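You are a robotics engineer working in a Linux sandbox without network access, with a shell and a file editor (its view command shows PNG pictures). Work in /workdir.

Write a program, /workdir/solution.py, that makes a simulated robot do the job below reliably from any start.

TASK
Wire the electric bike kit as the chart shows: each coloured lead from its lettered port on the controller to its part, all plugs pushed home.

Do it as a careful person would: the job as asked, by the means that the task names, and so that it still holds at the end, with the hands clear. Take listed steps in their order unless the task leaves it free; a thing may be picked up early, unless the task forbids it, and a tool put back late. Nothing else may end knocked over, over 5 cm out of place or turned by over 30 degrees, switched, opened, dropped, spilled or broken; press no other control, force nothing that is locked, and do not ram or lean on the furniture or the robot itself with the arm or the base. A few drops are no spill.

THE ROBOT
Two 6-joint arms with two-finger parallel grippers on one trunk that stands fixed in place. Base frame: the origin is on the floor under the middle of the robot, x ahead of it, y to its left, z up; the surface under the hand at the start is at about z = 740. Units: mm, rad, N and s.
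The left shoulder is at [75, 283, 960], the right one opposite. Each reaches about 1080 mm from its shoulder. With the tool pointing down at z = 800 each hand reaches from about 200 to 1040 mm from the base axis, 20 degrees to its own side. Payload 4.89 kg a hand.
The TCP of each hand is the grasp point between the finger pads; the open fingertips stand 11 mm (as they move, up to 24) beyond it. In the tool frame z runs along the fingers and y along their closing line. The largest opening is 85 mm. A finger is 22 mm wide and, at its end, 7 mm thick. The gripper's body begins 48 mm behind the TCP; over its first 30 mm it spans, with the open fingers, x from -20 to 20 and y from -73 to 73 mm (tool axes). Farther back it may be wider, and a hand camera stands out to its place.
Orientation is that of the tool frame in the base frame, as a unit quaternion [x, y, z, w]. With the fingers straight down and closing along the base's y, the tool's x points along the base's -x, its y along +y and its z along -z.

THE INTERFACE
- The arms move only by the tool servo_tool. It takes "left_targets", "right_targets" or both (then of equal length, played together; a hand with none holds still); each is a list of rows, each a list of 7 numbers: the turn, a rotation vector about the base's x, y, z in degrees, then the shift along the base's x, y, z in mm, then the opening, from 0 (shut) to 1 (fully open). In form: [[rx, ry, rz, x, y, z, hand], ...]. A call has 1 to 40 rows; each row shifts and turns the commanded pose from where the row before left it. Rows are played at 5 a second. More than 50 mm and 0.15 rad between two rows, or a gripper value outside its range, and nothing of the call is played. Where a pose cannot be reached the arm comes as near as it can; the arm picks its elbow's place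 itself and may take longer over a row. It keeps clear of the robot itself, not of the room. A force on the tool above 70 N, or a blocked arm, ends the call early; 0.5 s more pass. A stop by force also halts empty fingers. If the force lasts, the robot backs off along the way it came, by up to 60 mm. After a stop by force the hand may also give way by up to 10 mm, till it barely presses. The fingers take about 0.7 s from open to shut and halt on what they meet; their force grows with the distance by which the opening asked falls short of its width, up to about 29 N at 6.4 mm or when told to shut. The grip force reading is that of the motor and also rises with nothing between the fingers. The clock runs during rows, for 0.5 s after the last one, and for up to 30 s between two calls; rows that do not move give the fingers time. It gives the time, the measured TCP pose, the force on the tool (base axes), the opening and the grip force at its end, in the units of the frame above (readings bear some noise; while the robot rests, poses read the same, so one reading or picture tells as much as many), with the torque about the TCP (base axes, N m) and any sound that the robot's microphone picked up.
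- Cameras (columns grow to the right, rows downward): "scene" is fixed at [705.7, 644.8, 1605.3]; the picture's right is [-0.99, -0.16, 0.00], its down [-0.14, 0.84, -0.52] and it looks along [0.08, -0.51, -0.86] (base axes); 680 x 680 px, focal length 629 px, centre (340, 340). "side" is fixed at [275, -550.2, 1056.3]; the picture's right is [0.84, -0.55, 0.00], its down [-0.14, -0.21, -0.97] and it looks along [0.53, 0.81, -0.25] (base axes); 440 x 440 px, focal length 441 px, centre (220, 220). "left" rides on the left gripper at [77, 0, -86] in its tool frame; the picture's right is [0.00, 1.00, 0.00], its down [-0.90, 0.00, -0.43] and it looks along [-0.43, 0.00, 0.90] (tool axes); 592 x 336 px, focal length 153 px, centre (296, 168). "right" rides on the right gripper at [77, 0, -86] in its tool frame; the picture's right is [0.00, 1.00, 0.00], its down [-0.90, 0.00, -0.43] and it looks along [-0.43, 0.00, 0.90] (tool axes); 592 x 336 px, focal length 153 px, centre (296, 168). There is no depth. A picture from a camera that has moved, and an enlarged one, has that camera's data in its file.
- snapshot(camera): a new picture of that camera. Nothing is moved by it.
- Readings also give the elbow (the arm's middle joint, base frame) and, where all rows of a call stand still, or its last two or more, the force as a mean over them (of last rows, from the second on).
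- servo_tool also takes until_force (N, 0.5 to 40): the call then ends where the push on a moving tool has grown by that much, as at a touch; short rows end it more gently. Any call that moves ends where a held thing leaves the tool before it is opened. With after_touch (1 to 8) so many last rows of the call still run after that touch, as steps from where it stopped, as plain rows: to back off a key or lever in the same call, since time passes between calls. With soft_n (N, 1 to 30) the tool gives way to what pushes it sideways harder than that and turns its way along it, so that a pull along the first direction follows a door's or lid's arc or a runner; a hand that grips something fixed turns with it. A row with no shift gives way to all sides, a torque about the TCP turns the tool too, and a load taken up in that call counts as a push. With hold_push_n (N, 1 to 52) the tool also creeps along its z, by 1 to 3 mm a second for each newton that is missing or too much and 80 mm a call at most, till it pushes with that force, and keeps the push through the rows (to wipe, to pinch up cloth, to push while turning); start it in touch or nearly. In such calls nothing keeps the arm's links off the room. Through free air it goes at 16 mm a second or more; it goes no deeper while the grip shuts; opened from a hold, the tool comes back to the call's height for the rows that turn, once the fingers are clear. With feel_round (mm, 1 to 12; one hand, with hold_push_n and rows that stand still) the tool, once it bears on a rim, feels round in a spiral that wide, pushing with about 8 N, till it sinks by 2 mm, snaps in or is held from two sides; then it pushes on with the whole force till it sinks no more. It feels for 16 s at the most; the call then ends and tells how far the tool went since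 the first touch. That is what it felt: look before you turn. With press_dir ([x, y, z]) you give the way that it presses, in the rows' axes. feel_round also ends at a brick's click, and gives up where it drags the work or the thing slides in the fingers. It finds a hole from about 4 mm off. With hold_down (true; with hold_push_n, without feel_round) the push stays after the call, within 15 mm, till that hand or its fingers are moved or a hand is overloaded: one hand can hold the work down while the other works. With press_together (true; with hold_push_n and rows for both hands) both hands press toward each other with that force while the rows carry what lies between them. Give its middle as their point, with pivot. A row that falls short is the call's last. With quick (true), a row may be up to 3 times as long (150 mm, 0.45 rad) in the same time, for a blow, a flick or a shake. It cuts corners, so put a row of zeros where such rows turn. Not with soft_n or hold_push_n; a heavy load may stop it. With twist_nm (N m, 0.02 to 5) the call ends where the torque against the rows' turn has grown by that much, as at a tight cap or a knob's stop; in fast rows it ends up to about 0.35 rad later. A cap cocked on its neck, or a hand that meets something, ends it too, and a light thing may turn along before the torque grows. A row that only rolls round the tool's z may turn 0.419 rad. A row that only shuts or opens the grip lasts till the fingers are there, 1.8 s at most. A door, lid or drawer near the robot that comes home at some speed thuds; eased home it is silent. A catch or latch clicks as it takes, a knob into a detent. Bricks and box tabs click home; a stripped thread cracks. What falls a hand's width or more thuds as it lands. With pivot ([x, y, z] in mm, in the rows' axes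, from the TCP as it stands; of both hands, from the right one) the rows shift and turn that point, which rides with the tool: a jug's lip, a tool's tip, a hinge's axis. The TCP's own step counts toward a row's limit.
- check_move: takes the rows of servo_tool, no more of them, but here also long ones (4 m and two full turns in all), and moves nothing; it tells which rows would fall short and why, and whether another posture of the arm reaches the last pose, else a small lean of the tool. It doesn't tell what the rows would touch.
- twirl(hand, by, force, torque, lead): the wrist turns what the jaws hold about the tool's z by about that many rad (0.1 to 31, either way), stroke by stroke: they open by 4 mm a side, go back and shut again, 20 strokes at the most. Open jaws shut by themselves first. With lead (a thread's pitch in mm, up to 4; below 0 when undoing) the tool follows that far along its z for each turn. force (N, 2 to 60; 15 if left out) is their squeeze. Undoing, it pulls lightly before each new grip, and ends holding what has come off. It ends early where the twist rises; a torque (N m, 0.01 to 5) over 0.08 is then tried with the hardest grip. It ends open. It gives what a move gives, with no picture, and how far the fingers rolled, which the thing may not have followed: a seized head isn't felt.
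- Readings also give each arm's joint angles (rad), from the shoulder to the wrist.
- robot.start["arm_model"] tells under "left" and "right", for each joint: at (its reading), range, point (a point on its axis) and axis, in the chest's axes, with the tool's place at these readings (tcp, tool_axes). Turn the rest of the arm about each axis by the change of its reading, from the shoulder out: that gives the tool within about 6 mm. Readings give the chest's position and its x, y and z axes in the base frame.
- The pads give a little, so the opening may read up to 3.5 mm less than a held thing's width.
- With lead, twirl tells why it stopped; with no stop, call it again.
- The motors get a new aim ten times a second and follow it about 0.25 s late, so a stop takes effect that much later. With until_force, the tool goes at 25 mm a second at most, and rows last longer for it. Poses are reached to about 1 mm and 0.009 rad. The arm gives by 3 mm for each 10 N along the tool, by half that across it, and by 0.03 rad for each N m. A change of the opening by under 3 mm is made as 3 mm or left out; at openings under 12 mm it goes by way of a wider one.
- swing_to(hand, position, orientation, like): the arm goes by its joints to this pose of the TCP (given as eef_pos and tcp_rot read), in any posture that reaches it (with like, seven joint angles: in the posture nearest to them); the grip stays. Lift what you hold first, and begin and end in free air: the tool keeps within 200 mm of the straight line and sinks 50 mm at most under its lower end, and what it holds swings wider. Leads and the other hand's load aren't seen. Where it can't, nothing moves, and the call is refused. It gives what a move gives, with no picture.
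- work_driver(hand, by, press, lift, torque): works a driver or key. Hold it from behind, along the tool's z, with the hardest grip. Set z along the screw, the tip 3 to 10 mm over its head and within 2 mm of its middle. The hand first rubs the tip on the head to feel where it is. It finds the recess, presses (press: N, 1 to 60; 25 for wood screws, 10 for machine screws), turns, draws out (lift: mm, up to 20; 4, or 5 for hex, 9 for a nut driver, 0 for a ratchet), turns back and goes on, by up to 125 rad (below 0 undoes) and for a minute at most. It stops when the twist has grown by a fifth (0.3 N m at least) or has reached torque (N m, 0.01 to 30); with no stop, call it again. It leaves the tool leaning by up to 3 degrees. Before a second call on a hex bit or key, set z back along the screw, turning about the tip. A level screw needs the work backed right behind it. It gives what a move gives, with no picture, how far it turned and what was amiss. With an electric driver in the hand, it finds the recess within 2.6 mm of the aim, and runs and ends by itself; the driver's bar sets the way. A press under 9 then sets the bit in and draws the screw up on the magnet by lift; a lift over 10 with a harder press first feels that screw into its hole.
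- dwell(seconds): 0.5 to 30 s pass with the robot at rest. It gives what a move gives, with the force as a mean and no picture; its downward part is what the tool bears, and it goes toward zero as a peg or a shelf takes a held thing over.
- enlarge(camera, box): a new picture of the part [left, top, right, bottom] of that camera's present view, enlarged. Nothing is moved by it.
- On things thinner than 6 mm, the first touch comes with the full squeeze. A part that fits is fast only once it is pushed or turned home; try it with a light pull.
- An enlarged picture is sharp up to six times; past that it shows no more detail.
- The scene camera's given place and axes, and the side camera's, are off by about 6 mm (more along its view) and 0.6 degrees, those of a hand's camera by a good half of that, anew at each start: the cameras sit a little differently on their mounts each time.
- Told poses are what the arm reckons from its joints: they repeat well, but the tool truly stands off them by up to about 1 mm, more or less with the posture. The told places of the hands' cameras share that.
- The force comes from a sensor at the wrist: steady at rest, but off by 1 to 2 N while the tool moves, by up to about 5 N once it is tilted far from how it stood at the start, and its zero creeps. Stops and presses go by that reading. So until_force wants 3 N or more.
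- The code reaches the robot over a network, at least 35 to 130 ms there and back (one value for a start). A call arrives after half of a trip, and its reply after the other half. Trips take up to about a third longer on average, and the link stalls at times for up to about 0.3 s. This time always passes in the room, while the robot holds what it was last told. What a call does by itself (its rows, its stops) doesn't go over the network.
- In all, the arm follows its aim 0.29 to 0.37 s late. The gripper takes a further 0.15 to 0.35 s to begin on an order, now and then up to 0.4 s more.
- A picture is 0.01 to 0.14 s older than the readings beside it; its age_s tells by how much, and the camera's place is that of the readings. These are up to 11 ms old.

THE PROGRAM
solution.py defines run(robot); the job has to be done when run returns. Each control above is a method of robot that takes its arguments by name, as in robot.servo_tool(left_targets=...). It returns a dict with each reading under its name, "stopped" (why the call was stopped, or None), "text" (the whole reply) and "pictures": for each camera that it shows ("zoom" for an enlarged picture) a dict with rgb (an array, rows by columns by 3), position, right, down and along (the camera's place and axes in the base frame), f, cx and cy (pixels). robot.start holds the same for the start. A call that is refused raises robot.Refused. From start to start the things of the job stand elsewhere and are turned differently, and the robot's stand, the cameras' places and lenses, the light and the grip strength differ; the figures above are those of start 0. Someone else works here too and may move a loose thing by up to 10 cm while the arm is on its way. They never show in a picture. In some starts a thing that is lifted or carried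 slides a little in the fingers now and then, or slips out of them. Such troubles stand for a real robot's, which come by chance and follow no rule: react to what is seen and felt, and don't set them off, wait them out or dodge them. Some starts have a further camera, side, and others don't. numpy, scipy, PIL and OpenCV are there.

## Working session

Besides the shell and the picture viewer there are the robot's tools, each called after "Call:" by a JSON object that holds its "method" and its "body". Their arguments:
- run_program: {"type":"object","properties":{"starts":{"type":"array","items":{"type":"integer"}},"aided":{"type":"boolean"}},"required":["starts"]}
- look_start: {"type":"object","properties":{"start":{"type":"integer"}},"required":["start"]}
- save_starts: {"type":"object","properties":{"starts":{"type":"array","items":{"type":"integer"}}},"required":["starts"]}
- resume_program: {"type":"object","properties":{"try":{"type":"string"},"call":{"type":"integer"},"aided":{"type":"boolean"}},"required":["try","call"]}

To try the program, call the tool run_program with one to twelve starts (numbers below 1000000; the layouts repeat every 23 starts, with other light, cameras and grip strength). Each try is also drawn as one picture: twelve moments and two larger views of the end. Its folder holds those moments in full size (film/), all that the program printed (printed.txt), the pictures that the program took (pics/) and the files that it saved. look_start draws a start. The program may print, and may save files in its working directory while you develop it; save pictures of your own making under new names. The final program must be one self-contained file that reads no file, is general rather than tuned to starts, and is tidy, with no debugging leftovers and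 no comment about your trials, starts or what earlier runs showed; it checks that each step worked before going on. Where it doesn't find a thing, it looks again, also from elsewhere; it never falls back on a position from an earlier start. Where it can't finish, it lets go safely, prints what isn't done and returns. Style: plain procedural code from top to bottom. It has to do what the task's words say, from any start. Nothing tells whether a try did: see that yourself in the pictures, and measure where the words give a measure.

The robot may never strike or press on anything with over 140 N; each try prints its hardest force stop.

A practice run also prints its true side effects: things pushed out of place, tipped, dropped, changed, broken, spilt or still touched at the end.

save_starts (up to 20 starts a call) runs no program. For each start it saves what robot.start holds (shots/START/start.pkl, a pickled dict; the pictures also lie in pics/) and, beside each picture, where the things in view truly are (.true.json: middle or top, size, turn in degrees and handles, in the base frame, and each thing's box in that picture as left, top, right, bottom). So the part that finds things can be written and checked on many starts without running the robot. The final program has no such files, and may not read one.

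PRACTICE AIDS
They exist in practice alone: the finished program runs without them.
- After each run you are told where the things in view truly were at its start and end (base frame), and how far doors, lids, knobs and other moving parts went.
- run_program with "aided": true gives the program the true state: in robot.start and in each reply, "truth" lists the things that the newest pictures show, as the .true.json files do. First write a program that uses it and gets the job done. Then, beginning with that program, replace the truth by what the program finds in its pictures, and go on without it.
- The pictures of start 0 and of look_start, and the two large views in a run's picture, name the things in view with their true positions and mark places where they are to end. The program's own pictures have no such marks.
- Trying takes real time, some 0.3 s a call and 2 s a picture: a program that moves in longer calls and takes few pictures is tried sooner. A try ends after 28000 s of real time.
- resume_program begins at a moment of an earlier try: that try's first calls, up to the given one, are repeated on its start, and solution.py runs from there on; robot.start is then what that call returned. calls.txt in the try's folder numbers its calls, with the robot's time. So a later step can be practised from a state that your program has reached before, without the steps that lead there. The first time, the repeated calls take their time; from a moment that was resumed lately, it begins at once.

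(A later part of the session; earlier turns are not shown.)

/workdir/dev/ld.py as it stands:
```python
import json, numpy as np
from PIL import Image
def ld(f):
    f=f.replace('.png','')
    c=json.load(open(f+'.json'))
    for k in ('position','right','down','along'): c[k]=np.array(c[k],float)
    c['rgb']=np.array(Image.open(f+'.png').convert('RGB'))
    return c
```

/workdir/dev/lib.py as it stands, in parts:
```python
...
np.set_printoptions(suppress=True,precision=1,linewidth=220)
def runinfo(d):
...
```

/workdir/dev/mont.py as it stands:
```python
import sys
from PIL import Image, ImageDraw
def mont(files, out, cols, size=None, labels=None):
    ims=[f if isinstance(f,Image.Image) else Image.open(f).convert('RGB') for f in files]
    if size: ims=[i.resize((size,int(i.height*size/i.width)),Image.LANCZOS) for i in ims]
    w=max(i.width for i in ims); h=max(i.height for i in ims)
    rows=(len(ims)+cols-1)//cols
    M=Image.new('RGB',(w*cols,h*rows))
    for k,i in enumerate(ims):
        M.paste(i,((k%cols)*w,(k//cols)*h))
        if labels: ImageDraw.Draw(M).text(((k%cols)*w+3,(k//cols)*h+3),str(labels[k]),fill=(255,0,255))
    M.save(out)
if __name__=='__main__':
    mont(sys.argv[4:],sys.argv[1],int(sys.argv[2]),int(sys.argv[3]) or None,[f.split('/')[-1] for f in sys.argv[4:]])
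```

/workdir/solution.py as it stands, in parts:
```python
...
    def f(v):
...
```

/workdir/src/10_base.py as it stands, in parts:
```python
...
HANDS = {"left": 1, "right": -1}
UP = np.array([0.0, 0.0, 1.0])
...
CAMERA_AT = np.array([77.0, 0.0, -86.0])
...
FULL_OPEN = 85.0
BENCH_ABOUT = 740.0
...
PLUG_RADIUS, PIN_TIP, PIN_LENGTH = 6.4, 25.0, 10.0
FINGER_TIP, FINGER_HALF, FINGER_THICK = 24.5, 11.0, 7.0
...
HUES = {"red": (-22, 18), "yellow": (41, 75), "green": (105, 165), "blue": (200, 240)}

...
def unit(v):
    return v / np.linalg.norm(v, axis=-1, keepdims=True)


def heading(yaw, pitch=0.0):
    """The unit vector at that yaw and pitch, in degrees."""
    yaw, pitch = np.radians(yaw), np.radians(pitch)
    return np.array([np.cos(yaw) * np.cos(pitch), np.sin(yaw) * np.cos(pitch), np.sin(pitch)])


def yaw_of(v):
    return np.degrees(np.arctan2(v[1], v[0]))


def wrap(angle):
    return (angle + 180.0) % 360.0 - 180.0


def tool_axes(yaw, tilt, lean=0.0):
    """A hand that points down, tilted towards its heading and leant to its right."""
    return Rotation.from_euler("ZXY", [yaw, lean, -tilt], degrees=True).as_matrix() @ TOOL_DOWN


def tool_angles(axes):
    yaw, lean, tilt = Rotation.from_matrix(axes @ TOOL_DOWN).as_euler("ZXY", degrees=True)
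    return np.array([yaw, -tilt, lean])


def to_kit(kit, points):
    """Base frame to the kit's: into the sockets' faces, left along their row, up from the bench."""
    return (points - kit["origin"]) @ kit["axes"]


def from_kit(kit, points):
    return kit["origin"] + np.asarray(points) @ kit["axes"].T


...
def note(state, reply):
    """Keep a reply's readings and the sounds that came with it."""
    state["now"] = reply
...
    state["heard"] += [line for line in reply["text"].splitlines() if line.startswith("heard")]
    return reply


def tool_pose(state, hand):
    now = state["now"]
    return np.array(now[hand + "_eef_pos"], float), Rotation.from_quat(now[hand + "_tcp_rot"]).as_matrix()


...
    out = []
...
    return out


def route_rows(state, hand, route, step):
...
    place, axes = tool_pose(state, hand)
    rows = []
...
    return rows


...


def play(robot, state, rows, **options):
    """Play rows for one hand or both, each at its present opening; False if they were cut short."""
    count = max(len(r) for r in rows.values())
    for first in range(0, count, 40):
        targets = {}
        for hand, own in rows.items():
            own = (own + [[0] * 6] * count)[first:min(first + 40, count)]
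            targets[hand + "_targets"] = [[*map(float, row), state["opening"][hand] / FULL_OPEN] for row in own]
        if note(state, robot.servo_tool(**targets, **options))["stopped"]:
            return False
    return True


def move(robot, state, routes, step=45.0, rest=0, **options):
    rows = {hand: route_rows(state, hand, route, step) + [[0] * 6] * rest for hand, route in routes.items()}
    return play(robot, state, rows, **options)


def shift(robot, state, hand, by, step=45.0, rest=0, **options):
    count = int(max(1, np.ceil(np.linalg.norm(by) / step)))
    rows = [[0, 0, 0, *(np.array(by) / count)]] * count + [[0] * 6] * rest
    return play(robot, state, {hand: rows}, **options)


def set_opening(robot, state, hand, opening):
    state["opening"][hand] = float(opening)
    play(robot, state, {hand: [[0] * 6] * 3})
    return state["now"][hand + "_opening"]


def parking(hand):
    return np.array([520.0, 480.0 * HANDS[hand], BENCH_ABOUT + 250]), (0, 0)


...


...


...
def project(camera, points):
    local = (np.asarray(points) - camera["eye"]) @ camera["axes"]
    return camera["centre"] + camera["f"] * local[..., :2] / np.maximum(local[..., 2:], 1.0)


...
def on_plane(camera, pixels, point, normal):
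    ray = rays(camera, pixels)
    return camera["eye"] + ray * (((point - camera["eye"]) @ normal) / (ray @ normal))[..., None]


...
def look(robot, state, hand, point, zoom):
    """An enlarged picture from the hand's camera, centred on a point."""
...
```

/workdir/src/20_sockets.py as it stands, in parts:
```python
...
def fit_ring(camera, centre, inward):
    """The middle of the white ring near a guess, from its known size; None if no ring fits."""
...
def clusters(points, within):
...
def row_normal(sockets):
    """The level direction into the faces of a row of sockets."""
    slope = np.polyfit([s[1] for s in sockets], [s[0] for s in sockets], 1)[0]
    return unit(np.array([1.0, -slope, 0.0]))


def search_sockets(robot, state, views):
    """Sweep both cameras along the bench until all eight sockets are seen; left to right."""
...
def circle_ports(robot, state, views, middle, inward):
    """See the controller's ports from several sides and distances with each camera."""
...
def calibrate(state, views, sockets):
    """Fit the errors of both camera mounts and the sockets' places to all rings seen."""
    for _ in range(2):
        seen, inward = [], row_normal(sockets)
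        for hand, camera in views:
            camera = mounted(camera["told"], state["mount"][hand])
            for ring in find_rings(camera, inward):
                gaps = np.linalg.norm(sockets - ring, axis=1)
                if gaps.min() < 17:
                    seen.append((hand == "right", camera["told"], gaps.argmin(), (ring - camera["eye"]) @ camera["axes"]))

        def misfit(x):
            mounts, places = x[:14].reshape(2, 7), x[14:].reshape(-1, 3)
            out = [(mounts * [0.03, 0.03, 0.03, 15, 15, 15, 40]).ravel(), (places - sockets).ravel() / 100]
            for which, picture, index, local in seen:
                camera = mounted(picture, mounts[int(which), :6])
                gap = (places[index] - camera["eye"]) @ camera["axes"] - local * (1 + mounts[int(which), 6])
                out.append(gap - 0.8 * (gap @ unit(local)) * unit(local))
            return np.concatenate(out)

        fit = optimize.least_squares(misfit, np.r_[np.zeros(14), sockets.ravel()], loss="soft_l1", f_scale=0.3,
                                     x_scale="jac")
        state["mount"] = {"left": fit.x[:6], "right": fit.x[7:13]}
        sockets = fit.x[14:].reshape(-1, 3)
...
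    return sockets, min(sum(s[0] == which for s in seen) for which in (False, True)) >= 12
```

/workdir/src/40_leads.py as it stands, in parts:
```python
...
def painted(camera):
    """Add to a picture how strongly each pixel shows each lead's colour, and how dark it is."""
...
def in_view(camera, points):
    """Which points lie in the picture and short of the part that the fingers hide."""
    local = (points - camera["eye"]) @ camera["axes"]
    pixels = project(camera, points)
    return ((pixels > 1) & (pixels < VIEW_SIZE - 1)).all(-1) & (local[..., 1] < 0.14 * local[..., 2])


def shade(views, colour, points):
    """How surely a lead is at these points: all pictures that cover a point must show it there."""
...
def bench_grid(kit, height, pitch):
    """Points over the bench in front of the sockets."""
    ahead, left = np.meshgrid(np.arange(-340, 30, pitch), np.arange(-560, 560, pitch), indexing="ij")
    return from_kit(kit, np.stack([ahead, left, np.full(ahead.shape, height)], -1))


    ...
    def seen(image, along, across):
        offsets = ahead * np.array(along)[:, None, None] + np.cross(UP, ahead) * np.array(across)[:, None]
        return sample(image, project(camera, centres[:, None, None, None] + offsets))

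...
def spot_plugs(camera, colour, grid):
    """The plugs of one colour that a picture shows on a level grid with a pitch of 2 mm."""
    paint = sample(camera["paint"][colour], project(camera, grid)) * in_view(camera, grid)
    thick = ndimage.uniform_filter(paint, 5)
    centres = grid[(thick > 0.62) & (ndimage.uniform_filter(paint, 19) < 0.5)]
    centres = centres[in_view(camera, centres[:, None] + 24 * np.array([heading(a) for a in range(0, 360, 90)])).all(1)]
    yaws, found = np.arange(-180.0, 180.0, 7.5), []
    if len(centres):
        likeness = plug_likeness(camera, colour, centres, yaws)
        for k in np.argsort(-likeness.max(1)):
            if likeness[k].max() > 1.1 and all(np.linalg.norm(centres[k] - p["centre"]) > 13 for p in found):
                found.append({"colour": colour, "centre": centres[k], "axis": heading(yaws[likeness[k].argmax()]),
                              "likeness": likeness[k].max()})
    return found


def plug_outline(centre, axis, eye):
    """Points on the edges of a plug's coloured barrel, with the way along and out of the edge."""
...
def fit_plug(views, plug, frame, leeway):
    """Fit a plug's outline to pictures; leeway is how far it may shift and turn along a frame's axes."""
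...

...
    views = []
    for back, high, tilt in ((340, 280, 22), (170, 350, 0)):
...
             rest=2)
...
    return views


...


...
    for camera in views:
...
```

```bash
cd /workdir && cat > /tmp/patch.py <<'E'
s=open('/workdir/src/10_base.py').read()
s=s.replace('''TILT = 24.0
''','''SOCKET_HEIGHT, CABLE_RADIUS, CABLE_SPAN = 35.7, 2.0, 290.0
TILT, GRASP_OPENING, CABLE_OPENING = 24.0, 22.0, 16.0
CARRY_HEIGHT, TRAVEL_HEIGHT, HOVER = 60.0, 190.0, 55.0
''')
s=s.replace('''HUES = {''','''# Round each socket, left to right, the boxes that the hand keeps out of: front, right, left, bottom, top.
PORT = [(0, -24, 24, 0, 76), (10, -46, 46, 0, 8)]
HOUSINGS = [[(0, -42, 136, 0, 82)], [(0, -28, 28, 0, 68), (-2, -35, 35, 62, 100), (10, -50, 50, 0, 8)],
            PORT, PORT, PORT, PORT, PORT + [(-17, -31, 31, 68, 125)], PORT + [(25, -112, 48, 60, 105)]]
SEATED_PLUG = (-60, -7, 7, 28, 43)
HUES = {''')
old=s[s.index('def route_rows'):s.index('def play')]
new='''def stages(start, route, step):
    """Poses (position, angles) along a route, at most a step and a sixth as many degrees apart."""
    poses = [np.r_[place, angles, 0.0][:6] for place, angles in [start] + route]
    out = []
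    for here, there in zip(poses, poses[1:]):
        way = there - here
        count = int(np.ceil(max(1, np.linalg.norm(way[:3]) / step, 6 * np.linalg.norm(way[3:]) / step)))
        out += [(pose[:3], pose[3:]) for pose in np.linspace(here, there, count + 1)[1:]]
    return out


def route_rows(state, hand, route, step):
    """Rows that take the hand from where it is through the poses of a route."""
    place, axes = tool_pose(state, hand)
    rows = []
    for goal, angles in stages((place, tool_angles(axes)), route, step):
        turned = tool_axes(*angles)
        rows.append([*Rotation.from_matrix(turned @ axes.T).as_rotvec(degrees=True), *(goal - place)])
        place, axes = goal, turned
    return rows


def reaches(robot, state, hand, route):
    rows = [[*map(float, row), 0.5] for row in route_rows(state, hand, route, 240.0)]
    return "fall short" not in robot.check_move(**{hand + "_targets": rows})["text"]


'''
s=s.replace(old,new)
s=s.replace('''def parking(hand):
    return np.array([520.0, 480.0 * HANDS[hand], BENCH_ABOUT + 250]), (0, 0)
''','''def parking(hand):
    return np.array([520.0, 480.0 * HANDS[hand], BENCH_ABOUT + 250]), (0, 0)


def raised(pose, by):
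    return pose[0] + by * UP, pose[1]


def at_height(pose, z):
    return raised(pose, z - pose[0][2])
''')
s=s.replace('''    state["now"] = reply
''','''    state["now"] = reply
    dbg("   call", reply["time_s"], reply["stopped"], [l for l in reply["text"].splitlines() if l.startswith("heard") or "touch" in l]) if reply["stopped"] or "heard" in reply["text"] else None
''')
open('/workdir/src/10_base.py','w').write(s)
s=open('/workdir/src/20_sockets.py').read()
s=s.replace('''        print("DBG calib", len(seen), fit.x[:14].round(4).tolist(), fit.fun.std().round(3))''','''        dbg("DBG calib", len(seen), fit.x[:14].round(4).tolist(), fit.fun.std().round(3))''')
open('/workdir/src/20_sockets.py','w').write(s)
s=open('/workdir/src/40_leads.py').read()
s=s.replace("likeness[k].max() > 0.95","likeness[k].max() > 1.1").replace(", diff_step=None","")
s+='''

def survey(robot, state, kit, aside):
    """Four pictures of the bench in front of the sockets: a slanting pair, then a steep pair."""
    views = []
    for back, high, tilt in ((340, 280, 22), (170, 350, 0)):
        angles = (kit["yaw"], tilt)
        eyes = {hand: from_kit(kit, [-back, side * aside, high]) for hand, side in HANDS.items()}
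        move(robot, state, {hand: [(eye - tool_axes(*angles) @ CAMERA_AT, angles)] for hand, eye in eyes.items()},
             rest=2)
        views += [painted(look(robot, state, hand, eye - high * UP, 1.8)) for hand, eye in eyes.items()]
    move(robot, state, {hand: [parking(hand)] for hand in HANDS})
    return views


def lead_points(views, kit, colour):
    grid = bench_grid(kit, CABLE_RADIUS + 0.5, 2.0)
    return grid[shade(views, colour, grid) > 0.6]


def loose_plugs(views, kit, colour, seated):
    """The plugs of a colour that lie on the bench, left to right."""
    grid, spotted, plugs = bench_grid(kit, PLUG_RADIUS, 2.0), [], []
    for camera in views:
        homes = project(camera, kit["sockets"][seated] - 20 * kit["inward"])
        homes = on_plane(camera, homes, grid[0, 0], UP)
        spotted += [p for p in spot_plugs(camera, colour, grid)
                    if (np.linalg.norm(homes - p["centre"], axis=1) > 30).all()]
    for plug in sorted(spotted, key=lambda p: -p["likeness"]):
        if len(plugs) + len(seated) < 2 and all(np.linalg.norm(plug["centre"] - p["centre"]) > 22 for p in plugs):
            showing = [camera for camera in views if in_view(camera, plug["centre"])]
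            plug = fit_plug(showing, plug, np.eye(3), np.array([5, 5, 3, 8, 8, 15]))
            if plug["agree"] > 0.45:
                plugs.append(plug)
    return sorted(plugs, key=lambda p: -p["centre"][1])
'''
open('/workdir/src/40_leads.py','w').write(s)
E
python3 /tmp/patch.py
cat > src/50_room.py <<'E'


# ---------------------------------------------------------------- room for the hand

def tip_pose(point, yaw, tilt):
    """The pose that has the fingers' ends over a point, with their lowest corner at its height."""
    sine, cosine = np.sin(np.radians(tilt)), np.cos(np.radians(tilt))
    return point - FINGER_TIP * sine * heading(yaw) + (FINGER_TIP * cosine + FINGER_HALF * sine) * UP, (yaw, tilt)


def box_points(spans, pitch):
    ticks = [np.linspace(low, high, int(np.ceil((high - low) / pitch)) + 1) for low, high in spans]
    return np.stack(np.meshgrid(*ticks), -1).reshape(-1, 3)


def hand_shape(opening):
    """Points that fill the fingers, knuckles, body and camera, in the tool frame."""
    half = opening / 2
    blocks = [((-11, 11), half + 7, (18, FINGER_TIP)), ((-11, 11), half + 13.5, (-15, 18)),
              ((-14, 14), half + 36, (-30, -16)), ((-19, 19), half + 48, (-48, -31)), ((-20, 20), 68, (-75, -49)),
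              ((-42, 42), 42, (-120, -73)), ((-55, -42), 25, (-120, -82)), ((42, 100), 25, (-115, -80))]
    return np.concatenate([box_points((x, (-y, y), z), 12.0) for x, y, z in blocks])


def clear_of_kit(kit, seated, route, opening):
    """Whether the hand keeps off the housings and the seated plugs along a route."""
    shape = hand_shape(opening)
    points = to_kit(kit, np.concatenate([place + shape @ tool_axes(*angles).T
                                         for place, angles in route[:1] + stages(route[0], route[1:], 25.0)]))
    points = points[(points[:, 0] > -65) & (points[:, 2] < 130)]
    for k, socket in enumerate(to_kit(kit, kit["sockets"])):
        for front, right, left, bottom, top in HOUSINGS[k] + [SEATED_PLUG] * (k in seated):
            low, high = [socket[0] + front, socket[1] + right, bottom], [200, socket[1] + left, top]
            if ((points > np.array(low) - 2.5) & (points < np.array(high) + 2.5)).all(1).any():
                return False
    return True


def clear_of_leads(views, colours, pose, gap, opening, above=0.0):
    """Whether the fingers can come down to a pose and close to a gap without meeting these leads."""
    tips = box_points(((-12, 12), (gap / 2, opening / 2 + FINGER_THICK + 1), (18, FINGER_TIP)), 2.0)
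    shanks = box_points(((-12, 12), (gap / 2, opening / 2 + 14), (-15, 16)), 2.5)
    finger = np.concatenate([tips, shanks])
    points = pose[0] + np.concatenate([finger, finger * [1, -1, 1]]) @ tool_axes(*pose[1]).T
    points = np.concatenate([points, points + 15 * UP])
    points = points[points[:, 2] > above]
    return all((shade(views, colour, points) > 0.7).sum() < 4 for colour in colours)
E
cat > src/60_hands.py <<'E'


# ---------------------------------------------------------------- handling

def way_down(kit, pose, height):
    return [at_height(pose, kit["origin"][2] + TRAVEL_HEIGHT), raised(pose, height)]


def withdraw(robot, state, kit, hand):
    place, axes = tool_pose(state, hand)
    move(robot, state, {hand: [at_height((place, tool_angles(axes)), kit["origin"][2] + TRAVEL_HEIGHT + 20)]})


def settle(robot, state, hand, pose):
    """Lower the hand to a pose, or till it touches; by how much it stays above the pose."""
    if move(robot, state, {hand: [raised(pose, 8)]}, step=20.0, until_force=6):
        move(robot, state, {hand: [pose]}, step=2.0, rest=1, until_force=4)
    if state["now"]["stopped"]:
        place, axes = tool_pose(state, hand)
        dbg("   touch", place - pose[0], state["now"][hand + "_force"])
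        shift(robot, state, hand, 0.8 * UP, rest=1)
    return tool_pose(state, hand)[0][2] - pose[0][2]


def plug_from_near(robot, state, hand, plug):
    """The plug as the hand's camera now shows it, or None if it is no longer there."""
    camera = painted(look(robot, state, hand, plug["centre"], 3.2))
    ticks = np.arange(-40.0, 41.0, 2.0)
    grid = plug["centre"] + np.stack(np.meshgrid(ticks, ticks, [0.0], indexing="ij"), -1)[:, :, 0]
    for found in spot_plugs(camera, plug["colour"], grid):
        if np.linalg.norm(found["centre"] - plug["centre"]) < 9 and found["axis"] @ plug["axis"] > 0.93:
            found = fit_plug([camera], found, np.eye(3), np.array([5, 5, 2, 5, 5, 15]))
            dbg_fit(camera, found, "near")
            if found["agree"] > 0.5:
                return {**plug, **found}
    return None


def plug_in_hand(robot, state, hand, grip):
    """The held plug's place in the tool frame, measured afresh; None if it does not sit squarely."""
    place, axes = tool_pose(state, hand)
    plug = {**grip, "centre": place + axes @ grip["centre"], "axis": axes @ grip["axis"]}
    camera = painted(look(robot, state, hand, plug["centre"] + 3 * plug["axis"], 5.0))
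    frame = np.column_stack([plug["axis"], axes[:, 1], np.cross(plug["axis"], axes[:, 1])])
    plug = fit_plug([camera], plug, frame, np.array([4, 1, 1, 0.1, 4, 1]))
    dbg_fit(camera, plug, "hand")
    grip = {**plug, "centre": (plug["centre"] - place) @ axes, "axis": plug["axis"] @ axes}
    dbg("   grip", grip["centre"], level_tilt(grip), np.degrees(grip["axis"][1]), grip["agree"], state["now"][hand + "_opening"])
    squarely = abs(level_tilt(grip) - TILT) < 9 and abs(grip["centre"][0]) < 7 and 17 < grip["centre"][2] < 27
    return grip if squarely and plug["agree"] > 0.4 and holds_plug(state, hand) else None


def holds_plug(state, hand):
    return 10.0 < state["now"][hand + "_opening"] < 14.3


def level_tilt(grip):
    """The hand's tilt at which the held plug lies level."""
    return np.degrees(np.arctan2(grip["axis"][2], -grip["axis"][0]))


def pin_pose(kit, grip, point):
    """The pose that has the held plug pointing into the sockets, with the tip of its pin at a point."""
    angles = (kit["yaw"], np.clip(level_tilt(grip), TILT - 3, TILT + 6))
    return point - tool_axes(*angles) @ (grip["centre"] + PIN_TIP * grip["axis"]), angles


def carry_route(kit, pose, socket):
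    """From a grasp up, away from the housings and round to the front of a socket."""
    lifted = raised(pose, CARRY_HEIGHT - PLUG_RADIUS)
    nearness = max(0.0, to_kit(kit, pose[0])[0] + 80)
    front = tip_pose(kit["sockets"][socket] - 75 * kit["inward"], kit["yaw"], TILT)
    return [lifted, (lifted[0] - nearness * kit["inward"], pose[1]), at_height(front, lifted[0][2])]


def push_home(robot, state, kit, hand, grip, socket):
    """Line the held plug up with a socket and push it in; whether it snapped home."""
    inward, mouth = kit["inward"], kit["sockets"][socket]
    for _ in range(3):
        if not move(robot, state, {hand: [pin_pose(kit, grip, mouth - 32 * inward)]}, step=15.0, rest=3, until_force=12):
            return False
        grip = plug_in_hand(robot, state, hand, grip)
        if grip is None:
            return False
        ring = fit_ring(look(robot, state, hand, mouth, 6.0), mouth, inward)
        dbg("   ring", ring and (ring[0] - mouth, ring[1]))
        if ring and np.linalg.norm(ring[0] - mouth) < 5:
            mouth = ring[0]
        move(robot, state, {hand: [pin_pose(kit, grip, mouth - 3 * inward)]}, step=8.0, rest=1, until_force=5)
        heard = len(state["heard"])
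        play(robot, state, {hand: [[0] * 6] * 3}, hold_push_n=18, feel_round=4, press_dir=inward.tolist())
        depth = (tool_pose(state, hand)[0] - pin_pose(kit, grip, mouth)[0]) @ inward
        dbg("   pushed", tool_pose(state, hand)[0] - pin_pose(kit, grip, mouth)[0], state["now"][hand + "_force"], state["now"][hand + "_opening"])
        if depth > PIN_LENGTH - 3.5 and any("snap" in sound for sound in state["heard"][heard:]):
            return True
        shift(robot, state, hand, -(max(depth, 0) + 6) * inward, step=5.0)
    return False


def put_down(robot, state, kit, hand):
    """Lay what the hand holds on the bench, clear of the housings, and let go."""
    place, axes = tool_pose(state, hand)
    yaw, tilt, _ = tool_angles(axes)
    back = max(0.0, to_kit(kit, place)[0] + 115)
    pose = (place - back * kit["inward"], (yaw, tilt))
    move(robot, state, {hand: [pose]}, step=20.0, until_force=15)
    pose = (tool_pose(state, hand)[0], pose[1])
    settle(robot, state, hand, at_height(pose, tip_pose(kit["origin"] + 1.5 * UP, yaw, tilt)[0][2]))
    set_opening(robot, state, hand, GRASP_OPENING + 4)


def grasp_pose(kit, plug, yaw):
    centre = plug["centre"]
    yaw += wrap(yaw_of(plug["axis"]) - yaw)
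    return tip_pose(centre - (PLUG_RADIUS - 0.5) * UP, yaw, TILT)


def connect(robot, state, kit, hand, plug, pose):
    """Pick a plug up and push it into its socket; whether that worked."""
    state["opening"][hand] = GRASP_OPENING
    move(robot, state, {hand: way_down(kit, pose, HOVER)}, rest=2)
    dbg("   plug far", plug["centre"], yaw_of(plug["axis"]), plug["agree"])
    plug = plug_from_near(robot, state, hand, plug)
    if plug is None:
        dbg("   not there")
        return False
    dbg("   plug near", plug["centre"], yaw_of(plug["axis"]), np.degrees(plug["axis"][2]), plug["agree"])
    pose = grasp_pose(kit, plug, pose[1][0])
    short = settle(robot, state, hand, raised(pose, -1.0))
    if short > 4.5:
        dbg("   short", short)
        return False
    place, axes = tool_pose(state, hand)
    grip = {**plug, "centre": (plug["centre"] - place) @ axes * [1, 0, 1], "axis": unit(plug["axis"] @ axes * [1, 0, 1])}
    dbg("   grip0", grip["centre"], level_tilt(grip))
    set_opening(robot, state, hand, 0)
    dbg("   closed", state["now"][hand + "_opening"])
    if (holds_plug(state, hand)
            and move(robot, state, {hand: carry_route(kit, pose, plug["socket"])}, step=20.0, until_force=14)
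            and push_home(robot, state, kit, hand, grip, plug["socket"])):
        set_opening(robot, state, hand, GRASP_OPENING)
        shift(robot, state, hand, -50 * tool_pose(state, hand)[1][:, 2], step=20.0)
        return True
    put_down(robot, state, kit, hand)
    return False


def relocate(robot, state, kit, hand, hold, goal):
    """Take a lead by its plug or cable and lay it down elsewhere."""
    state["opening"][hand] = hold["opening"]
    move(robot, state, {hand: way_down(kit, hold["pose"], 40)})
    short = settle(robot, state, hand, hold["pose"])
    width = set_opening(robot, state, hand, 0) if short < 6 else 0
    dbg("   relocate", short, width)
    if width > 0.8:
        lift = 30 - CABLE_RADIUS
        if move(robot, state, {hand: [raised(hold["pose"], lift), raised(goal, lift)]}, step=20.0, until_force=8):
            settle(robot, state, hand, raised(goal, 1.5))
        else:
            put_down(robot, state, kit, hand)
    set_opening(robot, state, hand, hold["opening"] + 4)


def rake(robot, state, kit, hand, hold, goal):
    """Set the shut fingers down behind a lead and draw it away from the housings."""
    state["opening"][hand] = 0.0
    move(robot, state, {hand: way_down(kit, hold["pose"], 40)})
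    short = settle(robot, state, hand, hold["pose"])
    dbg("   rake", short)
    if short < 3.5:
        move(robot, state, {hand: [raised(goal, short)]}, step=10.0, until_force=10)
        shift(robot, state, hand, 8 * kit["inward"] + 3 * UP)
E
cat > src/70_plan.py <<'E'


# ---------------------------------------------------------------- choosing what to do

def hands_for(point):
    return ["left", "right"] if point[1] > 0 else ["right", "left"]


def first_try(state, kind, point):
    """Whether this kind of action has not yet been tried at about that point."""
    return all(kind != was or np.linalg.norm(point - where) > 8 for was, where in state["tried"])


def hand_yaw(kit, plug):
    """The plug's heading, counted so that turning it to its socket bends the lead into a plain bow."""
    outward = kit["yaw"] + 90 * plug["side"]
    return outward + wrap(yaw_of(plug["axis"]) - outward)


def list_plugs(views, kit, state, wiring):
    """All plugs that are still to go in, each with its socket; a lead's end stands in for a plug not seen."""
    plugs = []
    for colour, sockets in wiring.items():
        seated = [k for k in sockets if k in state["seated"]]
        free = [k for k in sockets if k not in seated]
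        found = loose_plugs(views, kit, colour, seated) if free else []
        points = lead_points(views, kit, colour)
        while len(found) < len(free) and len(points) > 30:
            known = [p["centre"] for p in found] + [kit["sockets"][k] for k in seated] or [points.mean(0)]
            end = points[np.linalg.norm(points - known[0], axis=1).argmax()]
            found.append({"colour": colour, "centre": end, "axis": unit(end - known[0]), "agree": 0.0})
        for plug, socket in zip(sorted(found, key=lambda p: -p["centre"][1]), free):
            plugs.append({**plug, "socket": socket, "side": 1 if socket == sockets[0] else -1, "anchor": seated})
    return sorted(plugs, key=lambda p: (not p["anchor"], -to_kit(kit, p["centre"])[0]))


def cramped(kit, plug):
    """Whether the housings leave the hand no room at a plug."""
    pose = grasp_pose(kit, plug, hand_yaw(kit, plug))
    return not clear_of_kit(kit, [], way_down(kit, pose, 0), GRASP_OPENING)


def try_connect(robot, state, kit, views, plug):
    """Connect a plug if it can be grasped as it lies; whether the arm went for it."""
    pose = grasp_pose(kit, plug, hand_yaw(kit, plug))
    route = way_down(kit, pose, 0) + carry_route(kit, pose, plug["socket"])
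    others = [colour for colour in HUES if colour != plug["colour"]]
    why = [plug["agree"] > 0, abs(pose[1][0]) < 150, first_try(state, "connect", plug["centre"]), clear_of_kit(kit, state["seated"], route, GRASP_OPENING), clear_of_leads(views, others, pose, 0, GRASP_OPENING)]  # dbg
    dbg(" connect?", plug["colour"], plug["socket"], why)
    if not (plug["agree"] and abs(pose[1][0]) < 150 and first_try(state, "connect", plug["centre"])
            and clear_of_kit(kit, state["seated"], route, GRASP_OPENING)
            and clear_of_leads(views, others, pose, 0, GRASP_OPENING)):
        return False
    socket = kit["sockets"][plug["socket"]]
    for hand in hands_for(socket):
        if reaches(robot, state, hand, route + [tip_pose(socket - 5 * UP, kit["yaw"], TILT)]):
            dbg("CONNECT", hand, plug["colour"], plug["socket"])
            state["tried"].append(("connect", plug["centre"]))
            if connect(robot, state, kit, hand, plug, pose):
                state["seated"].add(plug["socket"])
                dbg("   SEATED")
            withdraw(robot, state, kit, hand)
            return True
    dbg("   out of reach")
    return False


def possible_holds(views, kit, plug):
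    """Ways to get hold of a plug's lead, the nearest to the plug first."""
    centre, yaw, holds = plug["centre"], yaw_of(plug["axis"]), []
    spots = [(centre, yaw, PLUG_RADIUS)] if plug["agree"] else []
    points = lead_points(views, kit, plug["colour"])
    away = np.linalg.norm(points - centre, axis=1)
    for distance in range(40, 230, 10):
        for point in clusters(points[abs(away - distance) < 1.5], 15):
            near = points[np.linalg.norm(points - point, axis=1) < 10]
            if 8 < len(near) < 45:
                along = np.linalg.svd(near - near.mean(0))[2][0]
                spots.append((near.mean(0), yaw_of(along), CABLE_RADIUS))
    for point, yaw, radius in spots:
        distance, ground = np.linalg.norm(point - centre), point - (point[2] - kit["origin"][2]) * UP
        tip, opening = (point - 2 * UP, GRASP_OPENING + 2) if radius > CABLE_RADIUS else (ground - UP, CABLE_OPENING)
        yaw = wrap(2 * yaw) / 2
        for turned in (yaw, yaw - 180 * np.sign(yaw)):
            holds.append({"kind": "lift", "pose": tip_pose(tip, turned, 0), "opening": opening, "point": point,
                          "radius": radius, "cost": distance + abs(turned) / 100})
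        for beyond in (14, 17, 20) if cramped(kit, plug) else ():
            tip = ground - UP + (beyond + radius * 1.4) * kit["inward"]
            holds.append({"kind": "rake", "pose": tip_pose(tip, kit["yaw"], 20), "opening": 0.0, "point": point,
                          "radius": radius, "cost": distance + 50 + beyond / 10})
    return sorted(holds, key=lambda hold: hold["cost"])


def free_places(views, kit, plug, hold):
    """Poses for the holding hand that leave the plug well placed, the best first."""
    strangers = [lead_points(views[2:], kit, colour) for colour in HUES if colour != plug["colour"]]
    strangers = cKDTree(np.concatenate(strangers + [kit["sockets"]]))
    yaw, here = hand_yaw(kit, plug), to_kit(kit, plug["centre"])
    wanted = kit["yaw"] + plug["side"] * np.clip((yaw - kit["yaw"]) * plug["side"], 30, 100)
    held_at, (held_yaw, _) = hold["pose"]
    turn = np.clip(wanted - yaw, -100, 100) if np.linalg.norm(hold["point"] - plug["centre"]) < 75 else 0.0
    turn = np.clip(held_yaw + turn, -145, 145) - held_yaw
    centres = from_kit(kit, box_points(((-200, -95), (here[1] - 160, here[1] + 160), (here[2], here[2])), 8.0))
    room = np.min([strangers.query(centres + along * heading(yaw + turn))[0] for along in (-25, -10, 5, 20)], axis=0)
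    moved = np.linalg.norm(centres - plug["centre"], axis=1)
    cost = 0.1 * moved + 0.06 * abs(centres - kit["sockets"][plug["socket"]])[:, 1] - np.minimum(room, 42)
    cost += 100 * (moved < 30)
    for socket in plug["anchor"]:
        span = np.linalg.norm(centres - kit["sockets"][socket] + 60 * kit["inward"], axis=1)
        cost += np.maximum(span - CABLE_SPAN - 25, 0)
    arm = Rotation.from_euler("z", turn, degrees=True).apply(held_at - plug["centre"])
    return [(centres[k] + arm, (held_yaw + turn, 0)) for k in np.argsort(cost)[[0, 8, 30]]]


def try_free(robot, state, kit, views, plug):
    """Move a plug that cannot be connected as it lies to a better place; whether the arm went for it."""
    others = [colour for colour in HUES if colour != plug["colour"]]
    for hold in possible_holds(views, kit, plug):
        pose, opening = hold["pose"], hold["opening"]
        route = way_down(kit, pose, 0)
        if not (abs(pose[1][0]) < 150 and first_try(state, hold["kind"], hold["point"])
                and clear_of_kit(kit, state["seated"], route, opening)):
            continue
        if hold["kind"] == "rake":
            sweep = 100 + to_kit(kit, hold["point"])[0]
            goals = [(pose[0] - sweep * kit["inward"], pose[1])]
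            usable = sweep > 45 and clear_of_leads(views, HUES, pose, 0, 0)
        else:
            above = kit["origin"][2] + 11 * (hold["radius"] > CABLE_RADIUS)
            usable = clear_of_leads(views, others, pose, 0, opening, above)
            goals = free_places(views, kit, plug, hold) if usable else []
        for goal, hand in itertools.product(goals if usable else [], hands_for(hold["point"])):
            onward = [goal] if hold["kind"] == "rake" else [raised(pose, 28), raised(goal, 28), goal]
            if clear_of_kit(kit, state["seated"], [pose] + onward, opening) and reaches(robot, state, hand, route + onward):
                dbg("FREE", hand, plug["colour"], plug["socket"], hold["kind"], hold["radius"], hold["cost"], pose, goal)
                state["tried"].append((hold["kind"], hold["point"]))
                (rake if hold["kind"] == "rake" else relocate)(robot, state, kit, hand, hold, goal)
                withdraw(robot, state, kit, hand)
                return True
    return False


def work_once(robot, state, kit, views, wiring):
    """Do the most useful thing that the pictures allow; whether there was one."""
    plugs = list_plugs(views, kit, state, wiring)
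    dbg("plugs", [(p["colour"], p["socket"], p["centre"].round().tolist(), round(hand_yaw(kit, p)), round(p["agree"], 2)) for p in plugs])
    return (any(try_free(robot, state, kit, views, plug) for plug in plugs if cramped(kit, plug))
            or any(try_connect(robot, state, kit, views, plug) for plug in plugs)
            or any(try_free(robot, state, kit, views, plug) for plug in plugs))
E
cat > src/90_run.py <<'E'


# ---------------------------------------------------------------- the job

def find_kit(robot, state, views):
    """Find the sockets and calibrate the hands' cameras on them; None if they cannot be seen."""
    sockets = search_sockets(robot, state, views)
    if sockets is None:
        return None
    circle_ports(robot, state, views, sockets[2:6].mean(0), row_normal(sockets))
    sockets, calibrated = calibrate(state, views, sockets)
    dbg("DBG sockets", sockets.round(1).tolist())
    inward = row_normal(sockets)
    return {"sockets": sockets, "inward": inward, "yaw": yaw_of(inward), "origin": sockets.mean(0) - SOCKET_HEIGHT * UP,
            "axes": np.column_stack([inward, np.cross(UP, inward), UP])} if calibrated else None


def run(robot):
    state = {"now": robot.start, "heard": [], "opening": {hand: FULL_OPEN for hand in HANDS},
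             "mount": {hand: np.zeros(6) for hand in HANDS}, "seated": set(), "tried": []}
    views = []
    kit = find_kit(robot, state, views)
    wiring = {"green": (1, 2), "yellow": (3, 6), "red": (0, 4), "blue": (5, 7)}
    for _ in range(24):
        views = survey(robot, state, kit, 190)
        dbg_survey(views, kit)
        for colour, sockets in wiring.items():
            for socket in state["seated"] & set(sockets):
                barrel = kit["sockets"][socket] - np.arange(6, 26, 3)[:, None] * kit["inward"]
                if shade(views, colour, barrel).mean() < 0.5:
                    dbg("LOST", socket)
                    state["seated"].remove(socket)
        if len(state["seated"]) == 8 or not work_once(robot, state, kit, views, wiring):
            break
    print("seated", len(state["seated"]), "steps", _)
E
cat > dev/dbg.py <<'E'


import time as _time
from PIL import Image as _Image
_LOG = []
_N = [0]
def dbg(*a):
    def f(v):
        if isinstance(v, np.ndarray): return str(np.round(v, 1).tolist())
        if isinstance(v, (float, np.floating)): return str(round(float(v), 2))
        if isinstance(v, tuple): return '(' + ' '.join(f(u) for u in v) + ')'
        return str(v).replace('np.float64', '').replace('np.True_', 'True').replace('np.False_', 'False')
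    with open('log.txt', 'a') as o: o.write(' '.join(f(v) for v in a) + '\n')
def dbg_fit(camera, plug, name):
    im = cv2.resize(camera["rgb"], None, fx=2, fy=2)
    pts = plug_outline(plug["centre"], plug["axis"], camera["eye"])[0]
    for u in project(camera, pts): cv2.circle(im, tuple((u * 2).astype(int).tolist()), 2, (255, 0, 255), -1)
    u = project(camera, plug["centre"] + 25 * plug["axis"]); cv2.circle(im, tuple((u * 2).astype(int).tolist()), 4, (0, 255, 255), 1)
    _N[0] += 1; _Image.fromarray(im).save('d%03d_%s.jpg' % (_N[0], name)); dbg('   pic', _N[0])
def dbg_survey(views, kit):
    g = bench_grid(kit, 4, 1.0)[::-1, ::-1]; out = np.zeros(g.shape, np.uint8); best = np.full(g.shape[:2], 1e9)
    for c in views[2:]:
        uv = project(c, g).astype(np.float32) - .5
        d = np.where(in_view(c, g), np.linalg.norm(g - c["eye"], axis=-1), 1e9)
        out[d < best] = cv2.remap(c["rgb"], uv[..., 0], uv[..., 1], cv2.INTER_LINEAR)[d < best]; best = np.minimum(best, d)
    _N[0] += 1; _Image.fromarray(out).save('d%03d_map.jpg' % _N[0]); dbg('SURVEY pic', _N[0])
E
cat > dev/build.sh <<'E'
#!/bin/bash
# usage: build.sh [final]
cd /workdir
if [ "$1" = final ]; then cat src/*.py | grep -v -E '^\s*dbg(_[a-z]+)?\(|# dbg$' > solution.py; else cat src/*.py dev/dbg.py > solution.py; fi
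python3 -m py_compile solution.py && wc -l solution.py
E
chmod +x dev/build.sh; dev/build.sh
sed -i "s#^np.set_print#dbg=dbg_fit=dbg_survey=lambda *a:None\nnp.set_print#; s#L=open(d+'/printed.txt').read()#import os; L=open(d+('/log.txt' if os.path.exists(d+'/log.txt') else '/printed.txt')).read()#" dev/lib.py
```

```text
913 solution.py
```

Call:
{"method": "run_program", "body": {"starts": [13]}}

```text
start 13: the program ran to its end; ended at 1129 s after 591 calls; force stops 0; side effects: none; picture: runs/012_start13/film.png
truly, at the start (base frame, mm): green lead middle [792.0, 61.0, 742.0]; green plug middle [793.0, 270.0, 746.0], turned 3.0 degrees; green plug middle [752.0, -143.0, 746.0], turned -22.0 degrees; yellow lead middle [643.0, 10.0, 742.0]; yellow plug middle [645.0, 220.0, 746.0], turned -1.0 degrees; yellow plug middle [641.0, -200.0, 746.0], turned -1.0 degrees; red lead middle [815.0, -109.0, 742.0]; red plug middle [820.0, 100.0, 746.0], turned -2.0 degrees; red plug middle [804.0, -319.0, 746.0], turned -2.0 degrees; blue lead middle [694.0, 34.0, 742.0]; blue plug middle [708.0, 243.0, 746.0], turned -4.0 degrees; blue plug middle [680.0, -175.0, 746.0], turned -4.0 degrees
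truly, at the end (base frame, mm): green lead middle [658.0, 13.0, 751.0]; green plug middle [644.0, 129.0, 746.0], turned -49.0 degrees; green plug middle [832.0, 9.0, 776.0], turned 90.0 degrees; yellow lead middle [726.0, -114.0, 761.0]; yellow plug middle [832.0, -27.0, 777.0], turned -89.0 degrees; yellow plug middle [832.0, -200.0, 777.0], turned 88.0 degrees; red lead middle [747.0, 71.0, 758.0]; red plug middle [832.0, 210.0, 776.0], turned -90.0 degrees; red plug middle [832.0, -63.0, 777.0], turned 90.0 degrees; blue lead middle [694.0, -192.0, 750.0]; blue plug middle [833.0, -99.0, 776.0], turned -90.0 degrees; blue plug middle [738.0, -338.0, 746.0], turned 61.0 degrees
seated 6 steps 23
```

```bash
cd /workdir; grep -v "^plugs\|DBG" runs/012_start13/log.txt | cut -c1-170 | head -150
```

```text
SURVEY pic 1
FREE left red 0 rake 2.0 90.3 ([830.0, 61.7, 765.8] (-0.04 20)) ([756.7, 61.7, 765.8] (-0.04 20))
   rake 0.45
SURVEY pic 2
FREE right red 4 rake 6.4 51.4 ([819.6, -315.4, 765.8] (-0.04 20)) ([762.6, -315.4, 765.8] (-0.04 20))
   rake 0.45
SURVEY pic 3
FREE left green 1 lift 2.0 90.21 ([774.6, 179.9, 763.5] (67.96 0)) ([735.5, 123.9, 763.5] (67.96 0))
   call 108.8 stopped in row 6 (left hand): the force on the tool changed by as much as was asked; the commanded pose now lies on the row's line, as far along as the tool
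   touch [-0.3, -0.1, 1.0] [0.5, 0.0, 1.3]
   relocate 2.03 2.7
SURVEY pic 4
 connect? red 0 [True, True, True, True, True]
CONNECT left red 0
   plug far [763.1, 101.5, 744.0] 86.96 0.61
   pic 5
   plug near [760.8, 101.6, 745.9] 87.43 -0.75 1.0
   grip0 [-1.2, 0.0, 23.0] 24.67
   closed 12.2
   pic 6
   grip [-2.4, 0.4, 25.1] 23.66 -1.2 0.91 12.2
   ring ([0.3, -0.4, -0.4] 0.98)
   call 169.6 stopped in row 3 (left hand): it sank and bears again, or is held from two sides; the commanded pose is now the measured one ['the left tool went since the 
   pushed [9.9, 0.7, 2.8] [-1.2, 0.2, 0.1] 12.2
   pic 7
   grip [-2.7, 0.5, 25.9] 22.62 -1.35 0.91 12.2
   ring ([-0.2, 0.2, 0.1] 1.0)
   call 181.6 stopped in row 3 (left hand): it sank and bears again, or is held from two sides; the commanded pose is now the measured one ['the left tool went since the 
   pushed [14.1, -1.0, 0.9] [-2.4, 0.4, 0.4] 12.2
   SEATED
SURVEY pic 8
 connect? red 4 [True, True, True, True, True]
CONNECT right red 4
   plug far [752.8, -133.2, 744.4] -74.48 0.51
   pic 9
   plug near [752.8, -131.3, 745.7] -74.62 0.19 1.0
   grip0 [-1.0, 0.0, 23.2] 23.94
   closed 12.2
   pic 10
   grip [-3.7, 0.7, 25.0] 23.09 -1.04 0.89 12.2
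   ring ([-0.5, 0.1, 0.5] 0.9)
   call 225.8 stopped in row 3 (right hand): it sank and bears again, or is held from two sides; the commanded pose is now the measured one ['the right tool went since th
   pushed [10.6, 0.5, 3.4] [-2.3, 0.3, -0.7] 12.2
   pic 11
   grip [-5.1, 0.6, 26.9] 20.96 -1.0 0.91 12.2
   ring ([0.3, 0.2, -0.1] 1.0)
   call 238.9 stopped in row 3 (right hand): it sank and bears again, or is held from two sides; the commanded pose is now the measured one ['the right tool went since th
   pushed [12.0, 0.1, 3.0] [-2.2, 0.5, -0.7] 12.2
   pic 12
   grip [-6.0, 0.9, 28.0] 19.73 -1.03 0.93 12.2
SURVEY pic 13
 connect? red 4 [True, True, True, True, True]
CONNECT right red 4
   plug far [743.5, -63.3, 746.1] -34.37 0.53
   pic 14
   plug near [742.8, -61.7, 747.1] -35.28 -1.92 1.0
   grip0 [-0.8, 0.0, 21.6] 25.9
   closed 12.2
   pic 15
   grip [-2.6, 0.9, 23.7] 24.79 -1.08 0.91 12.2
   ring ([-0.4, 0.5, 0.6] 0.92)
   call 289.3 stopped in row 3 (right hand): it sank and bears again, or is held from two sides; the commanded pose is now the measured one ['the right tool went since th
   pushed [12.3, -0.1, 2.3] [-2.4, -0.3, -1.0] 12.2
   SEATED
SURVEY pic 16
 connect? green 1 [True, True, True, False, False]
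 connect? green 2 [True, True, True, True, True]
CONNECT left green 2
   plug far [746.8, -181.1, 745.0] -58.51 0.56
   pic 17
   plug near [747.4, -183.3, 744.3] -59.33 0.37 1.0
   call 313.9 stopped in row 6 (left hand): the force on the tool changed by as much as was asked; the commanded pose now lies on the row's line, as far along as the tool
   touch [-0.2, 0.7, 2.2] [-0.6, 0.7, 2.0]
   grip0 [-0.2, -0.0, 25.3] 23.67
   closed 12.9
   pic 18
   grip [-1.8, 0.6, 25.9] 23.01 -0.81 0.89 12.9
   ring ([-0.1, -0.2, 0.1] 0.98)
   call 338.3 stopped in row 3 (left hand): it sank and bears again, or is held from two sides; the commanded pose is now the measured one ['the left tool went since the 
   pushed [16.2, -0.5, 0.4] [-1.5, -0.7, 0.3] 12.5
   SEATED
SURVEY pic 19
 connect? green 1 [True, True, True, False, True]
 connect? blue 5 [True, True, True, True, True]
CONNECT right blue 5
   plug far [708.0, 244.0, 745.9] 86.83 0.95
   pic 20
   plug near [709.7, 245.0, 744.8] 85.74 0.53 1.0
   call 362.4 stopped in row 5 (right hand): the force on the tool changed by as much as was asked; the commanded pose now lies on the row's line, as far along as the too
   touch [-0.4, -0.6, 1.7] [-0.7, -0.3, -0.2]
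   grip0 [-0.1, 0.0, 24.9] 23.67
   closed 13.3
   pic 21
   grip [-1.7, 0.9, 26.0] 22.44 -0.64 0.95 12.9
   ring ([-0.4, 0.3, 0.5] 0.9)
   call 393.9 stopped in row 3 (right hand): it sank and bears again, or is held from two sides; the commanded pose is now the measured one ['the right tool went since th
   pushed [13.2, 0.4, 0.8] [-1.4, -0.2, -0.9] 12.9
   pic 22
   grip [-1.5, 1.1, 25.9] 17.01 -0.41 1.0 12.9
   ring ([0.4, 0.1, -0.1] 0.96)
   call 406.5 stopped in row 3 (right hand): it sank and bears again, or is held from two sides; the commanded pose is now the measured one ['the right tool went since th
   pushed [18.3, 0.9, 0.4] [-1.8, -0.5, -1.1] 12.5
   SEATED
SURVEY pic 23
 connect? green 1 [True, True, True, False, True]
 connect? blue 7 [True, True, True, True, True]
CONNECT right blue 7
   plug far [706.8, -350.8, 746.5] -66.07 0.92
   pic 24
   plug near [707.3, -348.8, 746.0] -65.53 0.54 1.0
   grip0 [-0.4, 0.0, 22.7] 23.54
   closed 12.9
   pic 25
   grip [-4.3, 1.2, 26.3] 22.37 -0.06 0.98 12.9
   ring ([-0.5, 0.8, 0.2] 1.0)
   call 450.6 stopped in row 3 (right hand): it sank and bears again, or is held from two sides; the commanded pose is now the measured one ['the right tool went since th
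   pushed [12.7, -0.3, 1.7] [-3.1, -0.5, 0.1] 12.9
   pic 26
   grip [-5.6, 0.9, 27.7] 16.66 -0.11 0.95 12.9
SURVEY pic 27
 connect? green 1 [True, True, True, False, True]
 connect? blue 7 [True, True, True, True, True]
CONNECT right blue 7
   plug far [747.0, -344.1, 746.2] -36.41 0.91
   pic 28
   plug near [747.1, -342.7, 745.6] -36.37 0.6 1.0
   grip0 [0.3, -0.0, 22.9] 23.41
   closed 12.9
   pic 29
   grip [-3.5, 1.0, 25.7] 21.41 -0.13 0.91 12.9
   ring ([-0.7, 0.6, 0.3] 1.0)
   call 498.4 stopped in row 3 (right hand): it sank and bears again, or is held from two sides; the commanded pose is now the measured one ['the right tool went since th
   pushed [11.9, -0.3, 1.6] [-2.2, -1.2, -0.4] 12.5
   pic 30
   grip [-3.7, 1.0, 27.5] 19.77 0.02 0.89 12.5
SURVEY pic 31
 connect? green 1 [True, True, True, False, True]
 connect? blue 7 [True, True, False, True, True]
 connect? yellow 3 [True, True, True, True, True]
CONNECT right yellow 3
   plug far [643.3, 220.9, 746.0] 89.84 0.99
   pic 32
   plug near [645.2, 218.5, 747.2] 89.23 -1.21 1.0
   grip0 [-0.8, -0.0, 21.9] 25.13
   closed 12.5
   pic 33
   grip [-2.0, 1.4, 24.0] 23.23 0.91 0.75 12.5
   ring ([-0.4, 0.4, 0.7] 1.0)
   call 555.3 stopped in row 3 (right hand): it sank and bears again, or is held from two sides; the commanded pose is now the measured one ['the right tool went since th
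   pushed [11.6, 1.0, 1.7] [-2.7, -1.2, -1.6] 12.2
```

```bash
cd /workdir && python3 dev/mont.py v/a.png 3 640 $(ls runs/012_start13/d*map.jpg | head -18)
```

```text
(no output)
```

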